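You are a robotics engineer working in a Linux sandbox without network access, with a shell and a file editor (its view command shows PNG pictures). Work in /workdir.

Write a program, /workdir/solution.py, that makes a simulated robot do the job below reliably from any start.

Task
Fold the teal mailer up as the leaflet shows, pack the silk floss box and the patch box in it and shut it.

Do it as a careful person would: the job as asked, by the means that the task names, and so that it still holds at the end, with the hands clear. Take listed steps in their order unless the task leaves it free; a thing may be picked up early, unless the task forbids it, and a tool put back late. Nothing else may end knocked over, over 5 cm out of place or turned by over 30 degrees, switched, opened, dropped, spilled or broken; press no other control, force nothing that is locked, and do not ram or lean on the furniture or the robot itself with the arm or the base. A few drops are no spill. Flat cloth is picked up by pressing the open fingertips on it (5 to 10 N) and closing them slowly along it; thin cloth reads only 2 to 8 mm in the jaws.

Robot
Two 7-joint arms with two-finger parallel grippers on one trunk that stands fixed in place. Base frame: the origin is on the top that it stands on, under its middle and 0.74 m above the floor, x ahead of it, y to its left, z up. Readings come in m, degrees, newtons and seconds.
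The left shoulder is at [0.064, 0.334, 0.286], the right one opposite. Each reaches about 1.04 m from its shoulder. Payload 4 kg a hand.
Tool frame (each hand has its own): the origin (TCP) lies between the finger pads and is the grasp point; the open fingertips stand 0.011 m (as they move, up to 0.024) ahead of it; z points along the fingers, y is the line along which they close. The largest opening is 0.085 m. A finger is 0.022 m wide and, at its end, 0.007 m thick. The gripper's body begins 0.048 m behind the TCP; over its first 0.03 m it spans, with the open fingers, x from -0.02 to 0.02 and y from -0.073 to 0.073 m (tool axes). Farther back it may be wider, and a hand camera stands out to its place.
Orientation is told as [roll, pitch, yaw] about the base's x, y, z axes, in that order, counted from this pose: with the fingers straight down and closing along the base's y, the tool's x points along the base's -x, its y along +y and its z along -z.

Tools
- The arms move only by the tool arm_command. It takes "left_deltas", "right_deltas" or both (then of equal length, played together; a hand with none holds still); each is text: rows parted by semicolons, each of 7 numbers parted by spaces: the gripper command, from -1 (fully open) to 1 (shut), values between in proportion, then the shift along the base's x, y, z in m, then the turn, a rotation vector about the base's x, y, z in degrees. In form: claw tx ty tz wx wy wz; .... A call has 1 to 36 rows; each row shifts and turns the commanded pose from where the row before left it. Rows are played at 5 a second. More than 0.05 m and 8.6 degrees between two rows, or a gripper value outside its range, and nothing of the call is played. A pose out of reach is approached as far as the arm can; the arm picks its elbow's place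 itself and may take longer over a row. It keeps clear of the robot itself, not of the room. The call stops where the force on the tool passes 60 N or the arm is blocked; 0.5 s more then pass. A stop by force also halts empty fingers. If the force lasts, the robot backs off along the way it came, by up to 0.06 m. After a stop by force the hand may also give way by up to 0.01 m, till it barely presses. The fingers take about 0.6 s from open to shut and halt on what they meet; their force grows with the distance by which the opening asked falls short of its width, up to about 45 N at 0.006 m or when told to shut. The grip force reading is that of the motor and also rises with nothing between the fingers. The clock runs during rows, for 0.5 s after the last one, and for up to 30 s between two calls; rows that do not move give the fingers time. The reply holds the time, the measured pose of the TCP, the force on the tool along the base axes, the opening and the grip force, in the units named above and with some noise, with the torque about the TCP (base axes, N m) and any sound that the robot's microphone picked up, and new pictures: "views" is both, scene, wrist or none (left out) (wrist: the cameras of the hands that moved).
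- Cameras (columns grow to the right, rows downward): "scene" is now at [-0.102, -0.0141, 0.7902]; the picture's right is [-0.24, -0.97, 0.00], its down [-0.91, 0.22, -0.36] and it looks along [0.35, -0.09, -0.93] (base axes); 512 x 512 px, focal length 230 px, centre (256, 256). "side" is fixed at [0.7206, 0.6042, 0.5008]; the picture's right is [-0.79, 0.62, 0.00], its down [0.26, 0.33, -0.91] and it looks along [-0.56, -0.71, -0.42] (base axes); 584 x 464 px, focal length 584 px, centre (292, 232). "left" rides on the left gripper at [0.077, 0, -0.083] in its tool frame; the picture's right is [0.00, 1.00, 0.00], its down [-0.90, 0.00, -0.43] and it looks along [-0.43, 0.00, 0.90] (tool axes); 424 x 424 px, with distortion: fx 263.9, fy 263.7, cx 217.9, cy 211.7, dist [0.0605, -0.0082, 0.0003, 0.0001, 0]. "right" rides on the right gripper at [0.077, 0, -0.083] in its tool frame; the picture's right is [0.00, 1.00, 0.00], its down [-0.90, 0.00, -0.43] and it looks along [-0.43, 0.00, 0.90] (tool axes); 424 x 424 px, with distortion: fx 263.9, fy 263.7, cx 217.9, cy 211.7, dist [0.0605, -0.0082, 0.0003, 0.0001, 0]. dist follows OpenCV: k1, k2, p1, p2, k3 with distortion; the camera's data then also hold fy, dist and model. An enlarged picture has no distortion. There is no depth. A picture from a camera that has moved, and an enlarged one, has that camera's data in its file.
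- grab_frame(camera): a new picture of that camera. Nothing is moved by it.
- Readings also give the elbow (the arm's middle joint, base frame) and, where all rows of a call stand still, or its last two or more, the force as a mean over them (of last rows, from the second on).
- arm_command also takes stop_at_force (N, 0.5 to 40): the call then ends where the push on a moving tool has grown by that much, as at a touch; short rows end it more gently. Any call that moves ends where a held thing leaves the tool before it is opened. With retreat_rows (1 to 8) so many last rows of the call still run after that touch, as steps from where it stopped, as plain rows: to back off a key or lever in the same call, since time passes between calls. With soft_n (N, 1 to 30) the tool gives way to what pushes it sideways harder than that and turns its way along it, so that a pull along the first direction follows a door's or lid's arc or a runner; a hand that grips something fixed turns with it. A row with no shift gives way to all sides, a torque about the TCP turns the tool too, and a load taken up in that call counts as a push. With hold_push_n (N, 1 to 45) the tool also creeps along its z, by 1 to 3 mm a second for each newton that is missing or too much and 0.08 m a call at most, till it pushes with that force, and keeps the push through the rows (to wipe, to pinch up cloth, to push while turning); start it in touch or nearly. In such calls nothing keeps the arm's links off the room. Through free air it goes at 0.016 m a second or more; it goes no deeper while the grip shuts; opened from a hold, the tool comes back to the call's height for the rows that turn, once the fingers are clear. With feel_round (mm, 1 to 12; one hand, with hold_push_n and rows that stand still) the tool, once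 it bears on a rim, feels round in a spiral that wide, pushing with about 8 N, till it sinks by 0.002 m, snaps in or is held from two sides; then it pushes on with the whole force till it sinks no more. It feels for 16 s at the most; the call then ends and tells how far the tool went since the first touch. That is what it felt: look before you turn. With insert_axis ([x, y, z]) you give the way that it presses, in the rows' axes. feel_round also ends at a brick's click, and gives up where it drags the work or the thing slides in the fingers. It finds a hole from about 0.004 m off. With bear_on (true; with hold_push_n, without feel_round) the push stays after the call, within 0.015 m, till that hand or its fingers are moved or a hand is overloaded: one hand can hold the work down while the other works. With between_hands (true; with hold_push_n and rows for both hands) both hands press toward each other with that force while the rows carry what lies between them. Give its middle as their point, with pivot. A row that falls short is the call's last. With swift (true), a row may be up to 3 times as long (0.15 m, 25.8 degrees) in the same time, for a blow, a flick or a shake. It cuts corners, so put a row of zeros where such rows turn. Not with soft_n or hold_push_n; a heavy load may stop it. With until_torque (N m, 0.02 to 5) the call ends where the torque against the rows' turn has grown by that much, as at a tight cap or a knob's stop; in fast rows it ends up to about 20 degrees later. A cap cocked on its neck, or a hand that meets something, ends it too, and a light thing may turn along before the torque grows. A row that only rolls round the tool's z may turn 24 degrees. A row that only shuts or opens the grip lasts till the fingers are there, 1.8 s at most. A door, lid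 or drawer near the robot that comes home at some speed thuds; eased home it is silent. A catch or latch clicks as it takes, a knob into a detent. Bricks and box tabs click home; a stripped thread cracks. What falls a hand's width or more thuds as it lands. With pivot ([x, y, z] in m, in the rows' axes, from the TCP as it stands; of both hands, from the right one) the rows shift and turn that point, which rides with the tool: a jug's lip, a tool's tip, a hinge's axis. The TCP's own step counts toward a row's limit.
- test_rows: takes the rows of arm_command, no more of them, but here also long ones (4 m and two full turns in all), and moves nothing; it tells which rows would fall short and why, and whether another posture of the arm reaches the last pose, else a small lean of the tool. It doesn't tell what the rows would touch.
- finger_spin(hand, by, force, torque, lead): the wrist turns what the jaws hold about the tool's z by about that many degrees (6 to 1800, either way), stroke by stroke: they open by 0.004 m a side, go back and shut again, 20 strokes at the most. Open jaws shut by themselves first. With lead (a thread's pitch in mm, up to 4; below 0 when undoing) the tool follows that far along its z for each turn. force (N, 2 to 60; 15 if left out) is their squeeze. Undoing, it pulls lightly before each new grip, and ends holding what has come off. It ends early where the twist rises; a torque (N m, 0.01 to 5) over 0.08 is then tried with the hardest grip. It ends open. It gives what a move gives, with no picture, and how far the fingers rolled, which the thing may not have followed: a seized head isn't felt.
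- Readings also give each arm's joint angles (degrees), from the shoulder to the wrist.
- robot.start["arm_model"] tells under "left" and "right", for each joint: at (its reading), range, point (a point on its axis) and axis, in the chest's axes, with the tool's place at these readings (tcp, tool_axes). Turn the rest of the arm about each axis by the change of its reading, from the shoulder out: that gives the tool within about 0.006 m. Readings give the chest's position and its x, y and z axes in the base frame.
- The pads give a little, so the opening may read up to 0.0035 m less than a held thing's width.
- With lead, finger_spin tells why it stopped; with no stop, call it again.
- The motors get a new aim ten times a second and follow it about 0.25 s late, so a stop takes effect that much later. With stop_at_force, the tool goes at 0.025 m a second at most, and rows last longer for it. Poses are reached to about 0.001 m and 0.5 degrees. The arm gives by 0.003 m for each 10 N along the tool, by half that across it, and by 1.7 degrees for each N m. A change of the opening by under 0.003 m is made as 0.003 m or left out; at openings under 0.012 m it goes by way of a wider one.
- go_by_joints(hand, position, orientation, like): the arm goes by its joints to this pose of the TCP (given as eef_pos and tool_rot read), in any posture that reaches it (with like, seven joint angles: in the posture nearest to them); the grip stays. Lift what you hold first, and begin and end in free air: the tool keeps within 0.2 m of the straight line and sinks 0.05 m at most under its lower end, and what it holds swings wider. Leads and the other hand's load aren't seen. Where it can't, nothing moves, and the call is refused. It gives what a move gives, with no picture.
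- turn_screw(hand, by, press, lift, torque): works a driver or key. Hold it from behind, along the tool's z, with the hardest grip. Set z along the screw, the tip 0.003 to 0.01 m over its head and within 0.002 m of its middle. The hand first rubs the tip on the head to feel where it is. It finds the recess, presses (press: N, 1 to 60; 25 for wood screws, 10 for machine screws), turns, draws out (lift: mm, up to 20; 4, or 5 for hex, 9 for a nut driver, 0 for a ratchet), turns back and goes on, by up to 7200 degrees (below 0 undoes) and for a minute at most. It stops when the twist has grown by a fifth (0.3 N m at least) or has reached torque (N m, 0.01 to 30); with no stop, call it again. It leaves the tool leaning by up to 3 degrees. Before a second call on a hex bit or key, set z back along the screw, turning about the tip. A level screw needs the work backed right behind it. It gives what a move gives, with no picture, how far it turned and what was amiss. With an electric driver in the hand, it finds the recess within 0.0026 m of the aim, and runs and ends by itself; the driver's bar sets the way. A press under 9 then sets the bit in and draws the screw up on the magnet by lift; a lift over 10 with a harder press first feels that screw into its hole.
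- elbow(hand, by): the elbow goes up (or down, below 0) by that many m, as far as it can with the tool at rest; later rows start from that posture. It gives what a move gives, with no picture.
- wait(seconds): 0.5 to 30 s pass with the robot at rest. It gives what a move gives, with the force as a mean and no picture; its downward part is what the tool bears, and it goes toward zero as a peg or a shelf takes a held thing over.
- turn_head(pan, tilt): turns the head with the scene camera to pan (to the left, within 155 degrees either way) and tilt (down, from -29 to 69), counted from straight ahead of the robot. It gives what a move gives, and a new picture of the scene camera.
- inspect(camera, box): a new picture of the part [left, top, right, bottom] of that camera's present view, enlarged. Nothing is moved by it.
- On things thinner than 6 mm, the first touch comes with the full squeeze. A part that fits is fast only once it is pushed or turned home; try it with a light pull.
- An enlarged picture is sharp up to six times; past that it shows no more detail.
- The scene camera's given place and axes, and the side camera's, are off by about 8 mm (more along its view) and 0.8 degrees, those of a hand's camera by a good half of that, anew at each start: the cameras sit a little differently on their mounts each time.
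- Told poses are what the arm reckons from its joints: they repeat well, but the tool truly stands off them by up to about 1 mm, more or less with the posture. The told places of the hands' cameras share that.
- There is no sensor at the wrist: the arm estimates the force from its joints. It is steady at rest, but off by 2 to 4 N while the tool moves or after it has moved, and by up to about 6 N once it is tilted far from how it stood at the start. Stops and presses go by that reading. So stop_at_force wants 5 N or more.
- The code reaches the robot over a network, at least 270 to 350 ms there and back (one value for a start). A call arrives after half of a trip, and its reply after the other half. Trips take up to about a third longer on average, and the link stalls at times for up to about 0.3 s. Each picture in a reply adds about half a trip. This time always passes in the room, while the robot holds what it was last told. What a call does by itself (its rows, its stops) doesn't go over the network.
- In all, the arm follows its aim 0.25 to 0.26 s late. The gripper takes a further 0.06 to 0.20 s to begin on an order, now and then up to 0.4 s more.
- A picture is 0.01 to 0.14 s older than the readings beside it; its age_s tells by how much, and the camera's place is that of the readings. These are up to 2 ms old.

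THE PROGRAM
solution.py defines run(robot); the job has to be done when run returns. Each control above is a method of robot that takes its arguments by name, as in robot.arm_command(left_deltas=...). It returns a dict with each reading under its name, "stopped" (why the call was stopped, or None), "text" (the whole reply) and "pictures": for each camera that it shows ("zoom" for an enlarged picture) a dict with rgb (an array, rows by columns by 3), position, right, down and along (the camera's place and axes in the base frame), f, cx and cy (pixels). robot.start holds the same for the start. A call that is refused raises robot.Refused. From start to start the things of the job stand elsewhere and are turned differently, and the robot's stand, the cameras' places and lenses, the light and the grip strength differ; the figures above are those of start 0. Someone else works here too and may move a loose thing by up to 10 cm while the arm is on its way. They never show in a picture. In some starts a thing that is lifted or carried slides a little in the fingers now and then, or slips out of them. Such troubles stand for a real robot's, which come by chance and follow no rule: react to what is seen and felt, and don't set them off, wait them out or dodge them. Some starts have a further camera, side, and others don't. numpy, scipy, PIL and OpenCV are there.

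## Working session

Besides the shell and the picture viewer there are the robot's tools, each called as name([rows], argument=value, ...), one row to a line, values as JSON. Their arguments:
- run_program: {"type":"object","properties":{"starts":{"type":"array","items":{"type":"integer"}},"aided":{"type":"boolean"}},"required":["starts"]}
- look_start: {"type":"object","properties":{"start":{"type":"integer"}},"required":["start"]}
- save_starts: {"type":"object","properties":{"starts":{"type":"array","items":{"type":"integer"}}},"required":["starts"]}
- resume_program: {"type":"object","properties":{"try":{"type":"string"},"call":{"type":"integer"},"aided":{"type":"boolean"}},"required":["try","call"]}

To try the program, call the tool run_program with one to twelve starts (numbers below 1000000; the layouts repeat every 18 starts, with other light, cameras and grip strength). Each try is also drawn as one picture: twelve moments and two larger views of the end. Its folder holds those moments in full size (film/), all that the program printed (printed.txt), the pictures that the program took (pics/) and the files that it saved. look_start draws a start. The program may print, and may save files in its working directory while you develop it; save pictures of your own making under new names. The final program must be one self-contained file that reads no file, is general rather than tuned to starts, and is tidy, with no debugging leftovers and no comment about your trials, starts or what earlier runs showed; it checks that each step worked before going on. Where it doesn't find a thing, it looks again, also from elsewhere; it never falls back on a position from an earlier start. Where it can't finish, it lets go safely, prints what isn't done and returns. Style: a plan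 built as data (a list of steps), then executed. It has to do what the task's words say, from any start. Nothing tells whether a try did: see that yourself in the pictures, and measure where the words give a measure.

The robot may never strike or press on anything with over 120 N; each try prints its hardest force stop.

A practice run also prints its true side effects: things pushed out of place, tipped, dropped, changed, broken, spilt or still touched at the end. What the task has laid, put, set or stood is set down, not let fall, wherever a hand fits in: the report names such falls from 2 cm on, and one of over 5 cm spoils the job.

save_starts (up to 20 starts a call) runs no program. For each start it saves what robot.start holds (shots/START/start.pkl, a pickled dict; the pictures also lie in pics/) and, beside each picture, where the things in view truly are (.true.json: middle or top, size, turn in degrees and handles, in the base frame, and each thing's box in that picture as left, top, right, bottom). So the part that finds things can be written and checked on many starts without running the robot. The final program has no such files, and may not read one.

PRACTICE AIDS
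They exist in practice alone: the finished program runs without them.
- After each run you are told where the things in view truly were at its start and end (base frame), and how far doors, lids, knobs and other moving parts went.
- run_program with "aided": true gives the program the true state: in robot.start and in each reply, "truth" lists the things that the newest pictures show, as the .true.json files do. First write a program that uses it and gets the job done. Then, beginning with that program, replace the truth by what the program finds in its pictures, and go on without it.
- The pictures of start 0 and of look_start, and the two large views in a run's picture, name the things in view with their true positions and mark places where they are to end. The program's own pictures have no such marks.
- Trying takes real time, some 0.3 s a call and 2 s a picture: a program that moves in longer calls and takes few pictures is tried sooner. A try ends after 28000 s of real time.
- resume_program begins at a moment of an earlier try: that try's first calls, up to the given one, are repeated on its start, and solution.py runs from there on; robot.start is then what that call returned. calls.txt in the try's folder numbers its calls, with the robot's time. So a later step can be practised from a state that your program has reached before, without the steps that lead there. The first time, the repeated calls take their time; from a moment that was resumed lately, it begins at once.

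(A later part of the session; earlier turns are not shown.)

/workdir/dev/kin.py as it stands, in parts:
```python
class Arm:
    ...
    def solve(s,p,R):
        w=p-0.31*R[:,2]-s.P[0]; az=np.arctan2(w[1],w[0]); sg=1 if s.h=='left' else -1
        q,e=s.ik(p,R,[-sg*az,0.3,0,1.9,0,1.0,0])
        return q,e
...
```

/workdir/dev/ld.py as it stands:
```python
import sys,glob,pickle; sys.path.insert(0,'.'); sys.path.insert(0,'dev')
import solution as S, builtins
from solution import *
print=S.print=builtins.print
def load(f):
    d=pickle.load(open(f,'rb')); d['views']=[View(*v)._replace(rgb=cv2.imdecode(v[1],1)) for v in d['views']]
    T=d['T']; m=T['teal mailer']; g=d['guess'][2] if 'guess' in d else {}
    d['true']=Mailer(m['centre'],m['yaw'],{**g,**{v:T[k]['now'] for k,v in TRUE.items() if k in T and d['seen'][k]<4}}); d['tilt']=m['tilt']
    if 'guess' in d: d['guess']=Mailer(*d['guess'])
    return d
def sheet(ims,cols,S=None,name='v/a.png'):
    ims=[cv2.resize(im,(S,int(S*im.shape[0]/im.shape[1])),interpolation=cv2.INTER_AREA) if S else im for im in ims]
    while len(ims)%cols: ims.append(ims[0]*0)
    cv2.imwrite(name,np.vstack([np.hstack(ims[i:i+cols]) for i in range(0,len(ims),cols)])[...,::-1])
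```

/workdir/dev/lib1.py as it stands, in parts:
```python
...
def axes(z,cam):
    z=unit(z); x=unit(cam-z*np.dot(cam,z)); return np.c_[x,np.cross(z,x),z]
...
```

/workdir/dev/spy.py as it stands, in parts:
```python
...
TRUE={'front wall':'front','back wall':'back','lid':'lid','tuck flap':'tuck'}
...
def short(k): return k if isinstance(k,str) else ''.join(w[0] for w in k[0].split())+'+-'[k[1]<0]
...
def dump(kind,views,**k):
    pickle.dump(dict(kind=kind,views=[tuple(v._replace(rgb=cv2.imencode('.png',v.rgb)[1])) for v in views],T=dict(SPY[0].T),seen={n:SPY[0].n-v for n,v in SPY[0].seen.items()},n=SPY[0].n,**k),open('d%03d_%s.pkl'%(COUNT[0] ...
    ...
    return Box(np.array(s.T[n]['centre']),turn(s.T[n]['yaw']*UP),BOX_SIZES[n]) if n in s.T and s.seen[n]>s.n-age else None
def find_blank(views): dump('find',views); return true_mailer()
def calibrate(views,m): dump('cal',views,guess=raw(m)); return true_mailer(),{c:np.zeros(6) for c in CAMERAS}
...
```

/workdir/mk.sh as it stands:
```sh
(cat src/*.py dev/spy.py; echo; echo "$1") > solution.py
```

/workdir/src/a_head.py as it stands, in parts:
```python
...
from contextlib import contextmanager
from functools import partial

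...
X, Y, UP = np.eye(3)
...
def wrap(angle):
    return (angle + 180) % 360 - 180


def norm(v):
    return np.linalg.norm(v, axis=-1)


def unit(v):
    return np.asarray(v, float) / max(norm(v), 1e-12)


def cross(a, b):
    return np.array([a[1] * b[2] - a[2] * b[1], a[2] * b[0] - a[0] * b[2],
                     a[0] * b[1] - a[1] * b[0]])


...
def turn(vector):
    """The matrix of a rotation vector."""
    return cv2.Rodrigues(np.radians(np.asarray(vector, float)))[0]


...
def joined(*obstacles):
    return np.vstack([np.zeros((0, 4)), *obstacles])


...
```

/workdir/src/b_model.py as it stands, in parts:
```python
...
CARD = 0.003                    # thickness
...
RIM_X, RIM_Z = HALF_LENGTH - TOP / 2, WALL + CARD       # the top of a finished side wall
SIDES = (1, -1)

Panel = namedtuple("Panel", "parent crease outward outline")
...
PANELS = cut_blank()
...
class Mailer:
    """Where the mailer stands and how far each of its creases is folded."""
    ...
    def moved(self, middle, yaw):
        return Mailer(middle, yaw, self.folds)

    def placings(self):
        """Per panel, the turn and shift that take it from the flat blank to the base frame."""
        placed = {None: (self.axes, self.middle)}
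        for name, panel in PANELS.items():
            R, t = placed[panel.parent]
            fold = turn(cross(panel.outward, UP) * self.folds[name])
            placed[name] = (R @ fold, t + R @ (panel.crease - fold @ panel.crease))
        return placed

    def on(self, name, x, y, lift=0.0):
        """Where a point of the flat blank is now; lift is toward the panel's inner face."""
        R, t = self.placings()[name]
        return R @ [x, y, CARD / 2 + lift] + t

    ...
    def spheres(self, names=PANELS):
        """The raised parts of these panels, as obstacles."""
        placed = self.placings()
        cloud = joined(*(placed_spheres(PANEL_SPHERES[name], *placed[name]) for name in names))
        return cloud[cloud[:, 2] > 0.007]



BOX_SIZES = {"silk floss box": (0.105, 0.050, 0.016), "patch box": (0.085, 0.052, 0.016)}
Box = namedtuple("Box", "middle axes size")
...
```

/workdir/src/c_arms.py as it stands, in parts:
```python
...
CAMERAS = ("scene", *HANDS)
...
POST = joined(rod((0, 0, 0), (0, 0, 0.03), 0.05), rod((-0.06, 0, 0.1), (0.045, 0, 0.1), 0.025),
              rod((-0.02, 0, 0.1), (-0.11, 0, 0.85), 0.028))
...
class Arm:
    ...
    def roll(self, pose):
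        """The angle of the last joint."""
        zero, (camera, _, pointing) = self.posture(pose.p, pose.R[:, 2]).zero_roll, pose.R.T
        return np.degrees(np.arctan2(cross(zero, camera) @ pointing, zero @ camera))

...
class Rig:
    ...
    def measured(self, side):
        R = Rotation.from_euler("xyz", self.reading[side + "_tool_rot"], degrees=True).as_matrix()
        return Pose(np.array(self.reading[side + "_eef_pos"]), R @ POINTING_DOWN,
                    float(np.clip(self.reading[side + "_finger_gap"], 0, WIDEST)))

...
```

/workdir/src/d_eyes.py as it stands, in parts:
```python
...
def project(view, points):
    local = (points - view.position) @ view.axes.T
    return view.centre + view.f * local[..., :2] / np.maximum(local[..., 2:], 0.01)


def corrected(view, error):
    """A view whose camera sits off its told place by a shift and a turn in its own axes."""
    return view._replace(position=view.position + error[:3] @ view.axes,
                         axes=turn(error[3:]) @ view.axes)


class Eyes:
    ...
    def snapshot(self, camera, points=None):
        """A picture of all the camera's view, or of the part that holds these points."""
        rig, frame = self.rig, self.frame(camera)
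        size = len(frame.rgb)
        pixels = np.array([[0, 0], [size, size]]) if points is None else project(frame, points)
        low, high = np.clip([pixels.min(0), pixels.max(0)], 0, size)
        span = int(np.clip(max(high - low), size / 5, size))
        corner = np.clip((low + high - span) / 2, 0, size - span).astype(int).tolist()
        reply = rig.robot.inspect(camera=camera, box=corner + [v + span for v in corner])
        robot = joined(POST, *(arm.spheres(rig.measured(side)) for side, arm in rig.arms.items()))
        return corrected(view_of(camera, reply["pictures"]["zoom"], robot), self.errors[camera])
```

View /workdir/v/a.png

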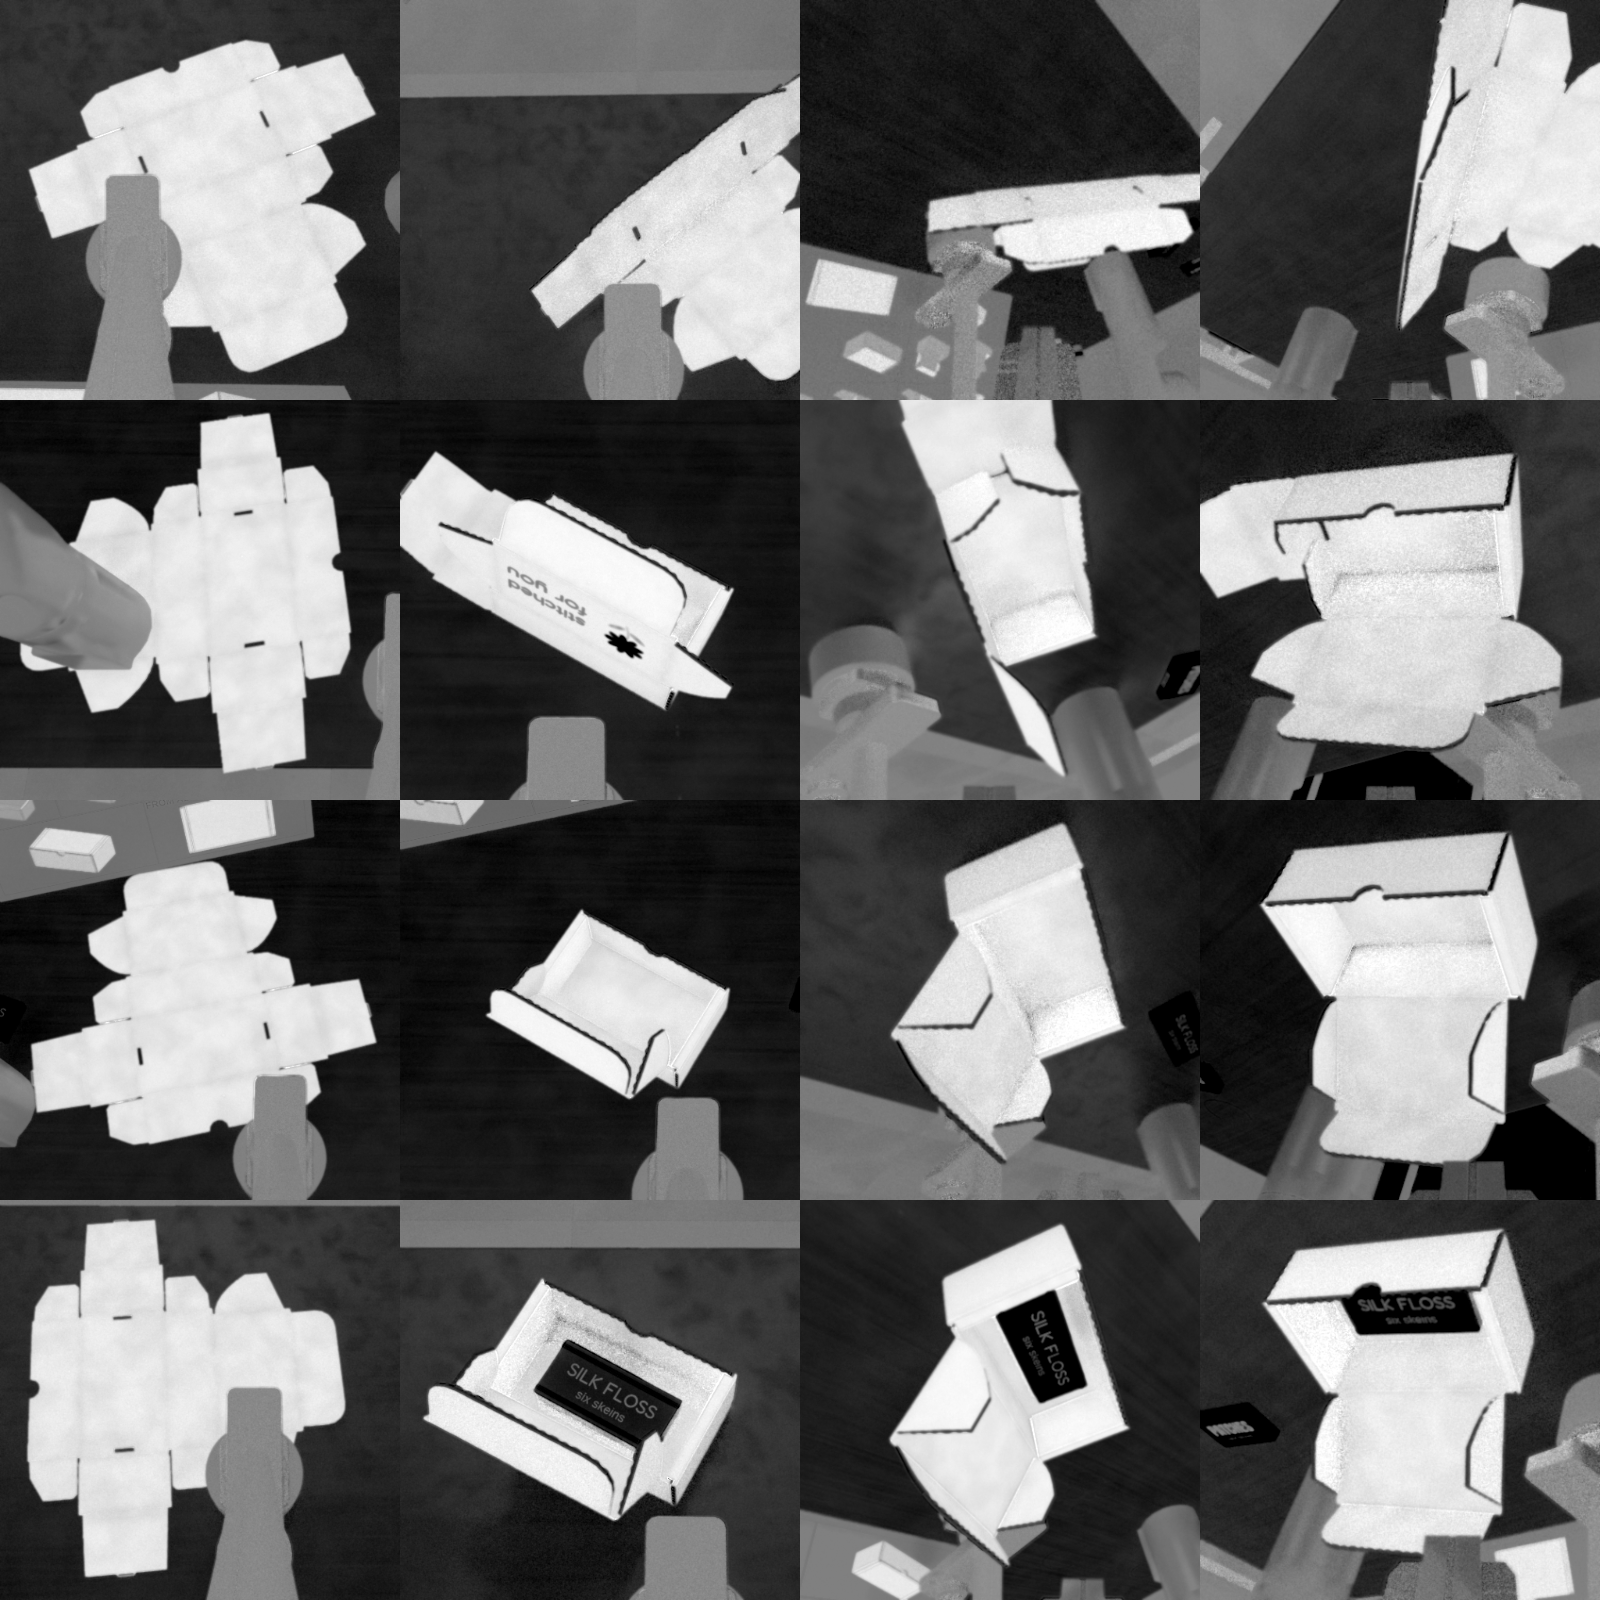

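```bash
cd /workdir && python3 - <<'EOF'
import re
p='src/b_model.py'; s=open(p).read()
s=s.replace('''    def placings(self):
        """Per panel''','''    @cached_property
    def placings(self):
        """Per panel''')
s=s.replace("cloud[cloud[:, 2] > 0.007]\n\n\n\n","cloud[cloud[:, 2] > 0.007]\n\n\n")
open(p,'w').write(s)
p='src/a_head.py'; s=open(p).read()
s=s.replace("from functools import partial","from functools import cached_property, partial"); open(p,'w').write(s)
EOF
sed -i 's/placings()/placings/g' src/*.py
cat > src/d_fit.py <<'EOF'
# ---------------------------------------------------------------- fitting drawings to pictures

def tealness(rgb):
    """About 0.45 on the mailer, 0 on grey things and -0.4 on wood."""
    r, g, b = cv2.split(np.float32(rgb))
    return (np.minimum(g, b) - r) / (g + 10)


def ramp(values, low, high):
    return np.uint8(255 * np.clip((values - low) / (high - low), 0, 1))


def covered(view, spheres, margin=0.008):
    """The pixels in which these spheres appear."""
    size = len(view.rgb)
    grid = (np.arange(0, size, 4) + 1.5)
    pixels = np.dstack(np.meshgrid(grid, grid))
    rays = np.dstack([(pixels - view.centre) / view.f, np.ones(pixels.shape[:2])]) @ view.axes
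    toward, radii = spheres[:, :3] - view.position, spheres[:, 3] + margin
    outside = norm(toward) > radii + 0.02
    grazing = np.sqrt(norm(toward[outside]) ** 2 - radii[outside] ** 2)
    hits = (rays / norm(rays)[..., None] @ toward[outside].T > grazing).any(-1)
    return cv2.resize(np.uint8(hits), (size, size), interpolation=cv2.INTER_NEAREST) > 0


def raster(view, points):
    """Pixel places in sixteenths, as OpenCV's drawing takes them."""
    return np.int32(np.clip(16 * project(view, points), -1e5, 1e5))


class Evidence:
    """Where a picture shows a thing's colour, and where something else may be hiding it."""

    def __init__(self, view, seen, hidden, target):
        self.view, self.seen, self.hidden = view, seen, np.uint8(hidden)
        self.pixel = 1000 * max(norm(target - view.position), 0.3) / view.f     # in millimetres
        self.shrunk = [seen]
        for _ in range(6):
            self.shrunk.append(cv2.pyrDown(self.shrunk[-1]))

    def misfit(self, drawing, blur):
        """Blurred differences of a drawing; their squares add up to an area in square mm."""
        level = int(np.clip(np.round(np.log2(1700 * blur / self.pixel)), 1, 6))
        image = cv2.copyTo(self.seen, self.hidden, drawing)
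        for _ in range(level):
            image = cv2.pyrDown(image)
        return (np.float32(image) - self.shrunk[level]).ravel() * (self.pixel * 2 ** level / 255)


def descend(misfit, values, per_metre, blurs, free=None):
    """Gauss-Newton steps on misfit(values, blur), from coarse to fine.

    `per_metre` tells how much each value has to change to shift the drawing by a metre."""
    values = np.array(values, float)
    for blur in blurs:
        nudges = np.diag(0.7 * blur * np.asarray(per_metre))[slice(None) if free is None else free]
        now = misfit(values, blur)
        for _ in range(6):
            slopes = np.array([misfit(values + nudge, blur) - misfit(values - nudge, blur)
                               for nudge in nudges]) / 2
            curvature = np.float64(slopes @ slopes.T)
            step = -np.linalg.solve(curvature + 0.01 * np.diag(np.diag(curvature) + 1), slopes @ now)
            tried = [values + share * np.clip(step, -4, 4) @ nudges for share in (0.4, 1, 2)]
            best = min(((misfit(v, blur), v) for v in tried), key=lambda entry: entry[0] @ entry[0])
            if best[0] @ best[0] >= now @ now:
                break
            now, values = best
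            if abs(step).max() < 0.25:
                break
    return values


EOF
cat > src/d_sight.py <<'EOF'
# ---------------------------------------------------------------- seeing the mailer

def cut_edges():
    """Short pieces of the card's cut edges: their panels' numbers, corners and outward normals."""
    pieces = []
    for number, (name, panel) in enumerate(PANELS.items()):
        creases = [other for other in PANELS.values() if other.parent == name]
        creases += [panel] * (panel.parent is not None)
        winding = np.sign(cv2.contourArea(np.float32(panel.outline[:, :2]), oriented=True))
        for a, b in zip(panel.outline, np.roll(panel.outline, -1, 0)):
            if not any(abs(([a, b] - other.crease) @ other.outward).max() < 1e-5 for other in creases):
                ends = np.linspace(a, b, int(norm(b - a) / 0.009) + 2)
                pieces += [(number, [p - CARD / 2 * UP, q - CARD / 2 * UP, q + CARD / 2 * UP,
                                     p + CARD / 2 * UP], winding * unit(cross(b - a, UP)))
                           for p, q in zip(ends, ends[1:])]
    return map(np.array, zip(*pieces))


def panel_map():
    """Which panel each square millimetre of the flat blank belongs to, from -0.3 m on."""
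    numbers = np.full((600, 600), -1, np.int32)
    for number, panel in enumerate(PANELS.values()):
        cv2.fillPoly(numbers, [np.int32(1000 * panel.outline[:, :2] + 300)], number)
    return numbers


EDGE_PANELS, EDGE_CORNERS, EDGE_NORMALS = cut_edges()
PANEL_MAP = panel_map()
CREASES = list(PANELS)[1:]
# How far the farthest card that a crease moves is from it, about.
LEVERS = np.array([{"back": 0.14, "lid": 0.11, "outer": 0.09}.get(
    name if isinstance(name, str) else name[0], 0.045) for name in CREASES])


def draw_mailer(views, mailer):
    """Per view, a picture of where the mailer is teal: on its faces, but not on its cut edges."""
    R, t = map(np.array, zip(*(mailer.placings[name] for name in PANELS)))
    faces = [(panel.outline + side * CARD / 2 * UP) @ R[i].T + t[i]
             for i, panel in enumerate(PANELS.values()) for side in SIDES]
    corners = EDGE_CORNERS @ R[EDGE_PANELS].transpose(0, 2, 1) + t[EDGE_PANELS, None]
    normals = np.einsum("nij,nj->ni", R[EDGE_PANELS], EDGE_NORMALS)
    middles, numbers = corners.mean(1) + 0.001 * normals, np.arange(len(PANELS))[:, None]
    ends = np.cumsum([len(face) for face in faces])[:-1]
    for view in views:
        image = np.zeros(view.rgb.shape[:2], np.uint8)
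        for face in np.split(raster(view, np.vstack(faces)), ends):
            cv2.fillPoly(image, [face], 255, shift=4)
        facing = ((view.position - middles) * normals).sum(1) > 0
        eye, spots = ((points - t[:, None]) @ R for points in (view.position, middles[facing]))
        share = (eye[..., 2] - CARD / 2) / (eye[..., 2] - spots[..., 2] + 1e-9)
        crossings = np.int32(np.clip(1000 * (eye + share[..., None] * (spots - eye)) + 300, 0, 599))
        behind = ((PANEL_MAP[crossings[..., 1], crossings[..., 0]] == numbers)
                  & (share > 0) & (share < 0.998)).any(0)
        yield cv2.fillPoly(cv2.erode(image, None), list(raster(view, corners[facing][~behind])), 0,
                           shift=4)


def mailer_evidence(view, mailer, boxes=()):
    teal = tealness(view.rgb)
    hidden = covered(view, view.robot) & (abs(teal) < 0.25)
    hidden |= covered(view, joined(*map(box_spheres, boxes))) & (teal < 0.25)
    return Evidence(view, ramp(teal, 0.1, 0.3), hidden, mailer.middle)


def mailer_misfit(evidences, mailer, blur, views=None):
    drawings = draw_mailer(views or [evidence.view for evidence in evidences], mailer)
    return np.concatenate([evidence.misfit(drawing, blur)
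                           for evidence, drawing in zip(evidences, drawings)])


def mailer_values(mailer):
    return np.r_[mailer.middle[:2], mailer.yaw, [mailer.folds[name] for name in CREASES]]


def mailer_of(values):
    return Mailer([*values[:2], 0], values[2], dict(zip(CREASES, values[3:])))


MAILER_PER_METRE = np.r_[1, 1, np.degrees(1 / np.r_[0.12, LEVERS])]
PLACE = [0, 1, 2]


def search_mailer(view, guess):
    """The place at which the mailer, folded as guessed, best covers the teal in a scene picture."""
    top = view._replace(rgb=np.zeros((400, 400, 3)), axes=np.array([-Y, -X, -UP]), f=160,
                        centre=np.array([200.0, 240.0]))
    spread = np.array([(x, y, 0) for x in (0, 0.3) for y in (-0.3, 0.3)])
    warp = cv2.getPerspectiveTransform(*(np.float32(project(v, spread)) for v in (view, top)))
    evidence = mailer_evidence(view, guess)
    votes = cv2.warpPerspective(np.float32(evidence.seen / 255 - 0.5) * (1 - evidence.hidden),
                                warp, (400, 400))
    middle, best = project(top, guess.middle).astype(int), []
    for yaw in range(0, 360, 10):
        drawing, = draw_mailer([top._replace(centre=top.centre - middle + 70)],
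                               guess.moved(guess.middle, yaw))
        scores = cv2.filter2D(votes, -1, np.float32(drawing[:141, :141]), borderType=cv2.BORDER_CONSTANT)
        _, score, _, peak = cv2.minMaxLoc(scores)
        shift = (peak - middle) @ top.axes[:2] * top.position[2] / top.f
        best.append((score, guess.moved(guess.middle + shift, yaw)))
    return max(best, key=lambda entry: entry[0])[1]


def shown_share(evidences, mailer):
    """How much of the mailer's drawings is teal in the pictures, and how much is hidden."""
    drawn = seen = hidden = 1.0
    for evidence, drawing in zip(evidences, draw_mailer([e.view for e in evidences], mailer)):
        inside, area = drawing > 0, evidence.pixel ** 2
        drawn += area * inside.sum()
        seen += area * (inside & (evidence.seen > 127)).sum()
        hidden += area * (inside & (evidence.hidden > 0)).sum()
    return seen / max(drawn - hidden, 1), hidden / drawn


def fit_place(evidences, mailer, blurs):
    return mailer_of(descend(lambda values, blur: mailer_misfit(evidences, mailer_of(values), blur),
                             mailer_values(mailer), MAILER_PER_METRE, blurs, PLACE))


def fit_folds(evidences, mailer, guess):
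    """Fit place and folds; a fold that the pictures do not show stays as guessed."""
    expected = mailer_values(guess)[3:]

    def misfit(values, blur):
        doubt = np.float32(4 * np.arcsinh((values[3:] - expected) / 8))
        return np.r_[mailer_misfit(evidences, mailer_of(values), blur), doubt]

    def cost(values):
        return (misfit(values, 0.004) ** 2).sum()

    values = descend(misfit, mailer_values(mailer), MAILER_PER_METRE, (0.005,))
    for _ in range(3):
        before = values
        for i, nudge in enumerate(np.eye(len(values))[3:], 3):
            values = min([values] + [values + (angle - values[i]) * nudge
                                     for angle in range(-48, 175, 9)], key=cost)
        if abs(values - before).max() < 6:
            break
        values = descend(misfit, values, MAILER_PER_METRE, (0.005,))
    values = descend(misfit, values, MAILER_PER_METRE, (0.0025,))
    return mailer_of(values), cost(values)


def find_blank(views):
    """The flat blank, or None; the first view is the scene camera's."""
    blank = search_mailer(views[0], Mailer(0.15 * X, 0))
    evidences = [mailer_evidence(views[0], blank)]
    blank = fit_place(evidences, blank, (0.016, 0.006))
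    return blank if shown_share(evidences, blank)[0] > 0.8 else None


def calibrate(views, blank):
    """The blank's place and the cameras' errors that make all views of it agree."""
    evidences = [mailer_evidence(view, blank) for view in views]
    usual = np.concatenate([np.repeat([0.008, 0.8], 3) * (1 if camera == "scene" else 0.55)
                            for camera in CAMERAS])

    def unpack(values):
        return blank.moved([*values[:2], 0], values[2]), dict(zip(CAMERAS, values[3:].reshape(-1, 6)))

    def misfit(values, blur):
        mailer, errors = unpack(values)
        true_views = [corrected(view, errors[view.camera]) for view in views]
        return np.r_[mailer_misfit(evidences, mailer, blur, true_views), np.float32(3 * values[3:] / usual)]

    per_metre = np.r_[MAILER_PER_METRE[:3], np.tile([1, 1, 3, 120, 120, 400], len(CAMERAS))]
    return unpack(descend(misfit, np.r_[mailer_values(blank)[:3], 0 * usual], per_metre,
                          (0.012, 0.005, 0.002, 0.002)))


def track_mailer(views, guess, boxes=()):
    evidences = [mailer_evidence(view, guess, boxes) for view in views]
    mailer, cost = fit_folds(evidences, fit_place(evidences, guess, (0.02, 0.008)), guess)
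    return mailer, cost, shown_share(evidences, mailer)


EOF
git mv -f src/d_fit.py src/d_fit.py 2>/dev/null; python3 - <<'EOF'
p='/workdir/dev/spy.py'; s=open(p).read()
s=s.replace("def find_blank(views): dump","SEE={k:globals().get(k) for k in('find_blank','calibrate','track_mailer','has_moved','spot_box')}\ndef find_blank(views): dump")
open(p,'w').write(s)
EOF
sh mk.sh ""; cat > dev/a.py <<'EOF'
from ld import *
import time
CAL={}
for run in sorted(glob.glob('runs/080*')):
    d=load(run+'/d000_find.pkl'); t=time.time(); b=SEE['find_blank'](d['views']); print(run,b.middle,b.yaw,d['true'].middle,d['true'].yaw,time.time()-t)
    d=load(run+'/d001_cal.pkl'); t=time.time(); b,err=SEE['calibrate'](d['views'],b); print('  ',b.middle,b.yaw,time.time()-t)
    for k,e in err.items(): print('    ',k,(e[:3]*1000).round(1),e[3:].round(2))
    pickle.dump(err,open(run+'/err.pkl','wb'))
EOF
python3 dev/a.py
```

```text
runs/080_start0 [ 0.128  -0.0818  0.    ] 110.71277773428636 [ 0.137 -0.084  0.   ] 110.0 1.0584185123443604
   [ 0.1378 -0.0831  0.    ] 110.53495189769632 3.3367230892181396
     scene [ 0.2 -7.8  3.9] [-0.2  -0.06 -0.4 ]
     left [ 2.  -5.1  4.4] [ 0.   -0.2   0.23]
     right [-0.2 -0.1  6.2] [-0.02  0.05 -0.22]
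runs/080_start5 [0.1233 0.2016 0.    ] 9.75666639156259 [0.117 0.184 0.   ] 10.0 0.7594866752624512
   [0.1176 0.1845 0.    ] 9.761899462249346 3.793363094329834
     scene [ 6.   2.1 21.1] [ 0.27 -0.25  0.19]
     left [-1.8 -1.1 11.2] [-0.12 -0.07  0.26]
     right [-0.9  0.8  0.8] [-0.38 -0.25  0.2 ]
runs/080_start8 [0.134  0.0902 0.    ] -78.23169134717223 [0.138 0.092 0.   ] -77.0 1.0054266452789307
   [0.1396 0.0925 0.    ] -77.50176061681758 5.221654415130615
     scene [-4.2 -5.  -4.1] [-0.2  -0.    0.25]
     left [ 1.7  1.5 -0.7] [ 0.27 -0.39  0.26]
     right [1.4 1.2 7.9] [-0.18 -0.16  0.11]
runs/080_start9 [0.1067 0.1668 0.    ] -175.2418261752119 [0.107 0.148 0.   ] -175.0 1.042931318283081
   [0.1064 0.1467 0.    ] -175.32175550423057 4.965075731277466
     scene [ 7.  -0.  16.2] [ 0.12 -0.66 -0.15]
     left [-1.7 -0.   3.7] [ 0.25 -0.35  0.21]
     right [ 4.5  2.7 -3.2] [-0.04 -0.29  0.4 ]
```

```bash
cd /workdir && cat >> dev/ld.py <<'EOF'
def overlay(views,m,boxes=()):
    ims=[]
    for v,dr in zip(views,draw_mailer(views,m)):
        e=mailer_evidence(v,m,boxes); im=np.dstack([dr,e.seen,e.seen]); im[e.hidden>0]//=2; im[e.hidden>0,2]+=90; ims.append(im)
    return ims
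def fixed(f):
    d=load(f); err=pickle.load(open(f.rsplit('/',1)[0]+'/err.pkl','rb'))
    if d.get('errors') is None: d['views']=[corrected(v,err[v.camera]) for v in d['views']]
    return d
EOF
cat > dev/a.py <<'EOF'
from ld import *
d=fixed('runs/080_start9/d001_cal.pkl')
ims=overlay(d['views'],Mailer([0.1064,0.1467,0],-175.32))
sheet([cv2.resize(im,(800,800),interpolation=cv2.INTER_NEAREST) for im in ims[1:5]],2)
EOF
python3 dev/a.py
```

```text
(no output)
```

View /workdir/v/a.png

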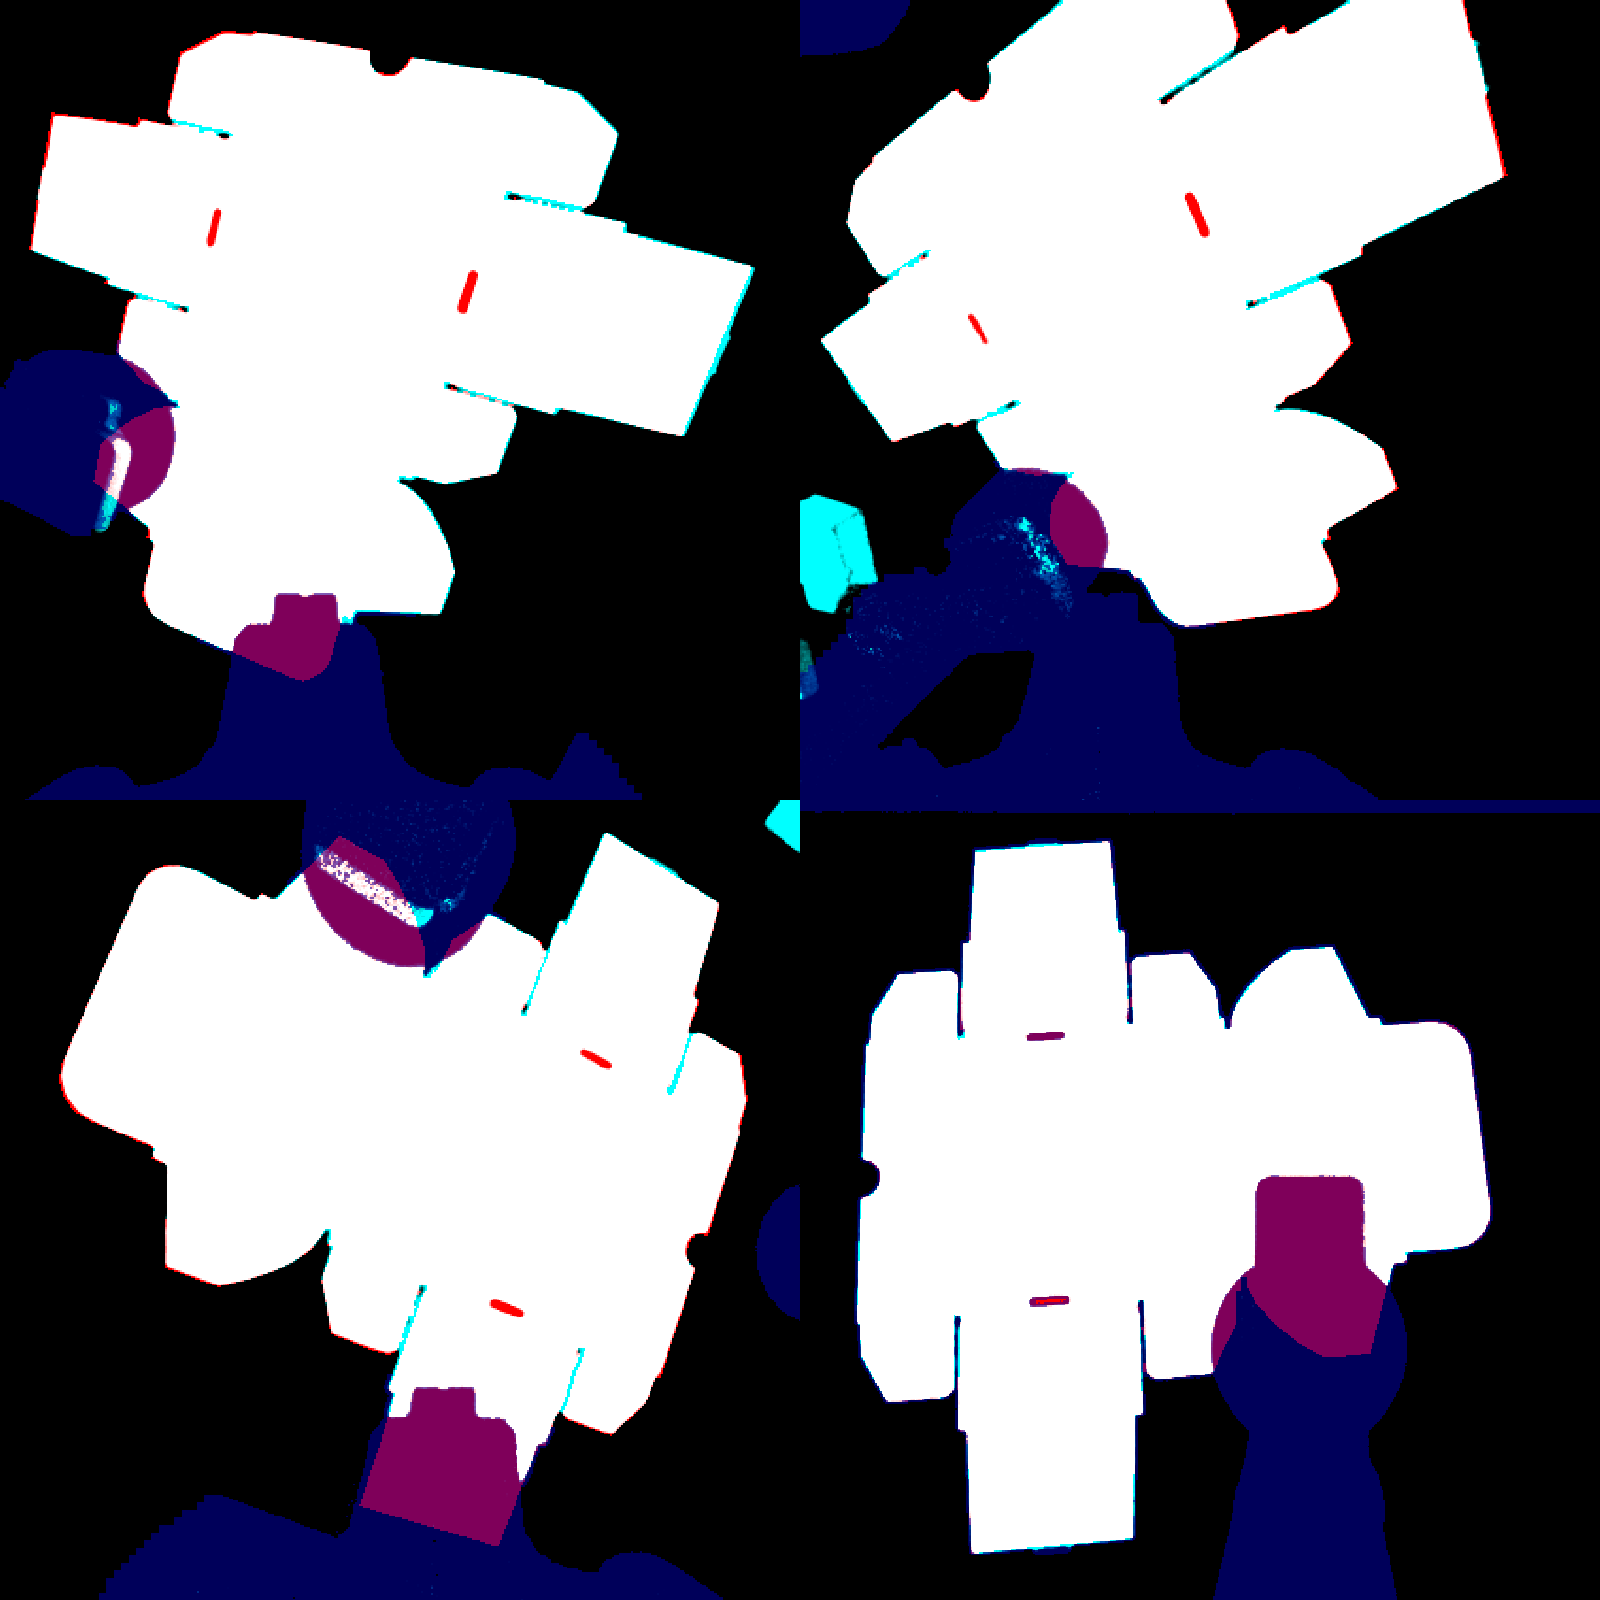

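```bash
cd /workdir && python3 - <<'EOF'
p='src/d_eyes.py'; s=open(p).read()
s=s.replace("robot = joined(POST, *(arm.spheres(rig.measured(side)) for side, arm in rig.arms.items()))",
"robot = joined(POST[POST[:, 2] < 0.5],\n                       *(arm.spheres(rig.measured(side)) for side, arm in rig.arms.items()))")
open(p,'w').write(s)
p='src/b_model.py'; s=open(p).read()
s=s.replace("SIDES = (1, -1)\n","SLOT_X, SLOT_SIZE = 0.0772, (0.0046, 0.022)     # the slots in the floor for the inner walls' tabs\nSIDES = (1, -1)\n")
open(p,'w').write(s)
p='src/d_sight.py'; s=open(p).read()
s=s.replace("    pieces = []\n","""    slot = np.array([(1, 1), (1, -1), (-1, -1), (-1, 1)]) * SLOT_SIZE / 2
    pieces = [(0, [(s * SLOT_X + 0.7 * x, y, CARD) for x, y in slot], UP) for s in SIDES]
""")
open(p,'w').write(s)
p='dev/ld.py'; s=open(p).read()
s=s.replace("    T=d['T'];","    d['views']=[v._replace(robot=v.robot[~((v.robot[:,2]>0.5)&(v.robot[:,1]==0))]) for v in d['views']]\n    T=d['T'];")
open(p,'w').write(s)
EOF
sh mk.sh ""; cat > dev/cal.py <<'EOF'
from ld import *
import time
for run in sorted(glob.glob('runs/%s*'%sys.argv[1])):
    d=load(run+'/d000_find.pkl'); t=time.time(); b=SEE['find_blank'](d['views'])
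    d=load(glob.glob(run+'/d00?_cal.pkl')[0]); t=time.time(); b,err=SEE['calibrate'](d['views'],b); print(run,((b.middle-d['true'].middle)*1e3).round(1),round(wrap(b.yaw-d['true'].yaw),1),len(d['views']),'%.1fs'%(time.time()-t),*[np.r_[(e[:3]*1000).round(1),e[3:].round(2)] for e in err.values()])
    pickle.dump(err,open(run+'/err.pkl','wb'))
EOF
cat > dev/tr.py <<'EOF'
import os; os.environ['OMP_NUM_THREADS']=os.environ['OPENBLAS_NUM_THREADS']='1'
from ld import *
import time,multiprocessing as mp
cv2.setNumThreads(1)
def boxes_of(d): return [Box(np.array(d['T'][n]['centre']),turn(d['T'][n]['yaw']*UP),BOX_SIZES[n]) for n in BOX_SIZES if n in d['T']]
def one(f):
    d=fixed(f); t=time.process_time(); m,cost,share=SEE['track_mailer'](d['views'],d['guess'],boxes_of(d)); T=d['true']
    known=[v for k,v in TRUE.items() if k in d['T'] and d['seen'][k]<4]
    bad=' '.join('%s=%.0f(%.0f)'%(short(k),m.folds[k],T.folds[k]) for k in known if abs(m.folds[k]-T.folds[k])>3.5)
    bad+=' '+' '.join('%s=%.0f[%.0f]'%(short(k),m.folds[k],T.folds[k]) for k in CREASES if k not in known and abs(m.folds[k]-T.folds[k])>8)
    return '%s %5.1f %5.1f %4.1f c%5.0f s%.2f h%.2f %.0fs %s %s'%(f[9:-10],*((m.middle-T.middle)[:2]*1e3),wrap(m.yaw-T.yaw),cost,*share,time.process_time()-t,bad,'TILT' if d['tilt'] else '')
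if __name__=='__main__':
    fs=sorted(glob.glob('runs/%s*/d*track.pkl'%sys.argv[1]))
    if len(sys.argv)>2: fs=eval('fs[%s]'%sys.argv[2])
    with mp.Pool(2) as p:
        for r in p.imap(one,fs): print(r,flush=True)
EOF
python3 dev/cal.py 080; python3 dev/tr.py 080_start9
```

```text
runs/080_start0 [0.8 0.9 0. ] 0.5 7 5.4s [ 0.4  -6.4   0.8  -0.35 -0.04 -0.53] [ 1.8  -5.3   4.3   0.02 -0.22  0.22] [-0.6  -0.7   5.9   0.05  0.   -0.24]
runs/080_start5 [0.5 0.6 0. ] -0.2 7 5.0s [ 4.2   3.3  22.1   0.18 -0.33  0.27] [-2.   -1.5  11.4  -0.09 -0.09  0.24] [-1.5   1.5   0.4  -0.46 -0.32  0.23]
runs/080_start8 [1.6 0.5 0. ] -0.5 7 3.2s [ -1.4   -9.8  -10.3    0.05   0.13   0.38] [ 1.2   2.7  -0.4   0.07 -0.46  0.23] [ 1.5   0.9   7.7  -0.13 -0.15  0.1 ]
runs/080_start9 [-0.7 -1.4  0. ] -0.3 7 6.4s [ 7.8  -1.1  16.8   0.2  -0.6  -0.13] [-1.8   0.2   3.5   0.24 -0.39  0.22] [ 5.4   3.7  -3.   -0.19 -0.2   0.53]
start9/d005  -0.5  -2.2 -0.2 c 8181 s1.00 h0.05 4s   
start9/d008  -0.6  -2.0  0.2 c 7653 s1.00 h0.01 3s   
start9/d010  -0.6  -2.1 -0.2 c 5873 s1.00 h0.01 3s   
start9/d012  -1.3  -2.0 -0.2 c 6135 s1.00 h0.02 3s   
start9/d014  -1.0  -1.7 -0.3 c 6091 s1.00 h0.02 2s   
start9/d016  -1.4  -1.1 -0.3 c 8479 s0.98 h0.03 3s   
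start9/d018  -0.9  -1.9  0.2 c 7266 s0.98 h0.03 3s   
start9/d020  -0.7  -0.5 -0.2 c 6055 s0.99 h0.00 2s t-=5(1)  
start9/d022  -0.7  -0.5 -0.3 c 6104 s0.99 h0.00 2s t+=-3(1) back=82[93] 
start9/d024  -1.0  -1.1 -0.4 c 5952 s0.98 h0.00 3s  back=82[93] 
start9/d026  -1.0  -1.0 -0.3 c 6311 s0.99 h0.00 3s   
start9/d028  -1.1  -1.2 -0.5 c 6504 s0.98 h0.00 3s   
start9/d030  -1.4  -0.2 -0.2 c 6231 s0.98 h0.00 4s   
start9/d032  -1.2   0.0 -0.2 c 6262 s0.98 h0.00 2s   
start9/d034  -1.5  -0.2 -0.2 c 6332 s0.98 h0.00 2s   
start9/d036  -1.4  -0.6 -0.1 c 6067 s0.98 h0.00 3s   
start9/d038  -1.2  -0.5 -0.3 c 6380 s0.98 h0.00 2s   
start9/d040  -0.6  -0.1  0.3 c 6565 s0.98 h0.00 4s   
start9/d042  -0.6  -0.6  0.2 c 2806 s0.97 h0.00 3s   
start9/d044  -2.0  -0.9  0.0 c 2777 s0.97 h0.00 3s t+=91(95) i+=92(84)  
start9/d046  -0.5  -2.1 -0.0 c 3000 s0.97 h0.00 2s fe-=83(77)  
start9/d048  -0.2  -2.9 -0.2 c 2890 s0.98 h0.00 2s fe-=82(77) i-=25(22)  
start9/d050  -0.4  -2.7  0.2 c 2446 s0.97 h0.00 5s   
start9/d052  -1.4  -1.5  0.0 c 2383 s0.97 h0.00 2s t-=90(94) i-=90(85)  
start9/d054  -1.7  -0.5  0.4 c 2303 s0.96 h0.00 2s   
start9/d056  -1.5  -0.6  0.2 c 1168 s0.96 h0.00 2s   
start9/d058  -1.9  -0.6  0.4 c  861 s0.96 h0.00 2s   
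start9/d060  -0.9  -1.6  0.2 c 3840 s0.97 h0.00 2s   
start9/d062  -1.5  -0.8  0.1 c 4101 s0.98 h0.01 3s   
start9/d064  -2.2  -1.1 -0.3 c 4158 s0.98 h0.15 2s   
start9/d067  -2.1  -1.0 -0.3 c 4147 s0.98 h0.15 2s   
start9/d070  -2.3  -1.1 -0.2 c 4337 s0.98 h0.18 2s   
start9/d073  -2.0  -0.6 -0.1 c  924 s0.96 h0.05 2s   
```

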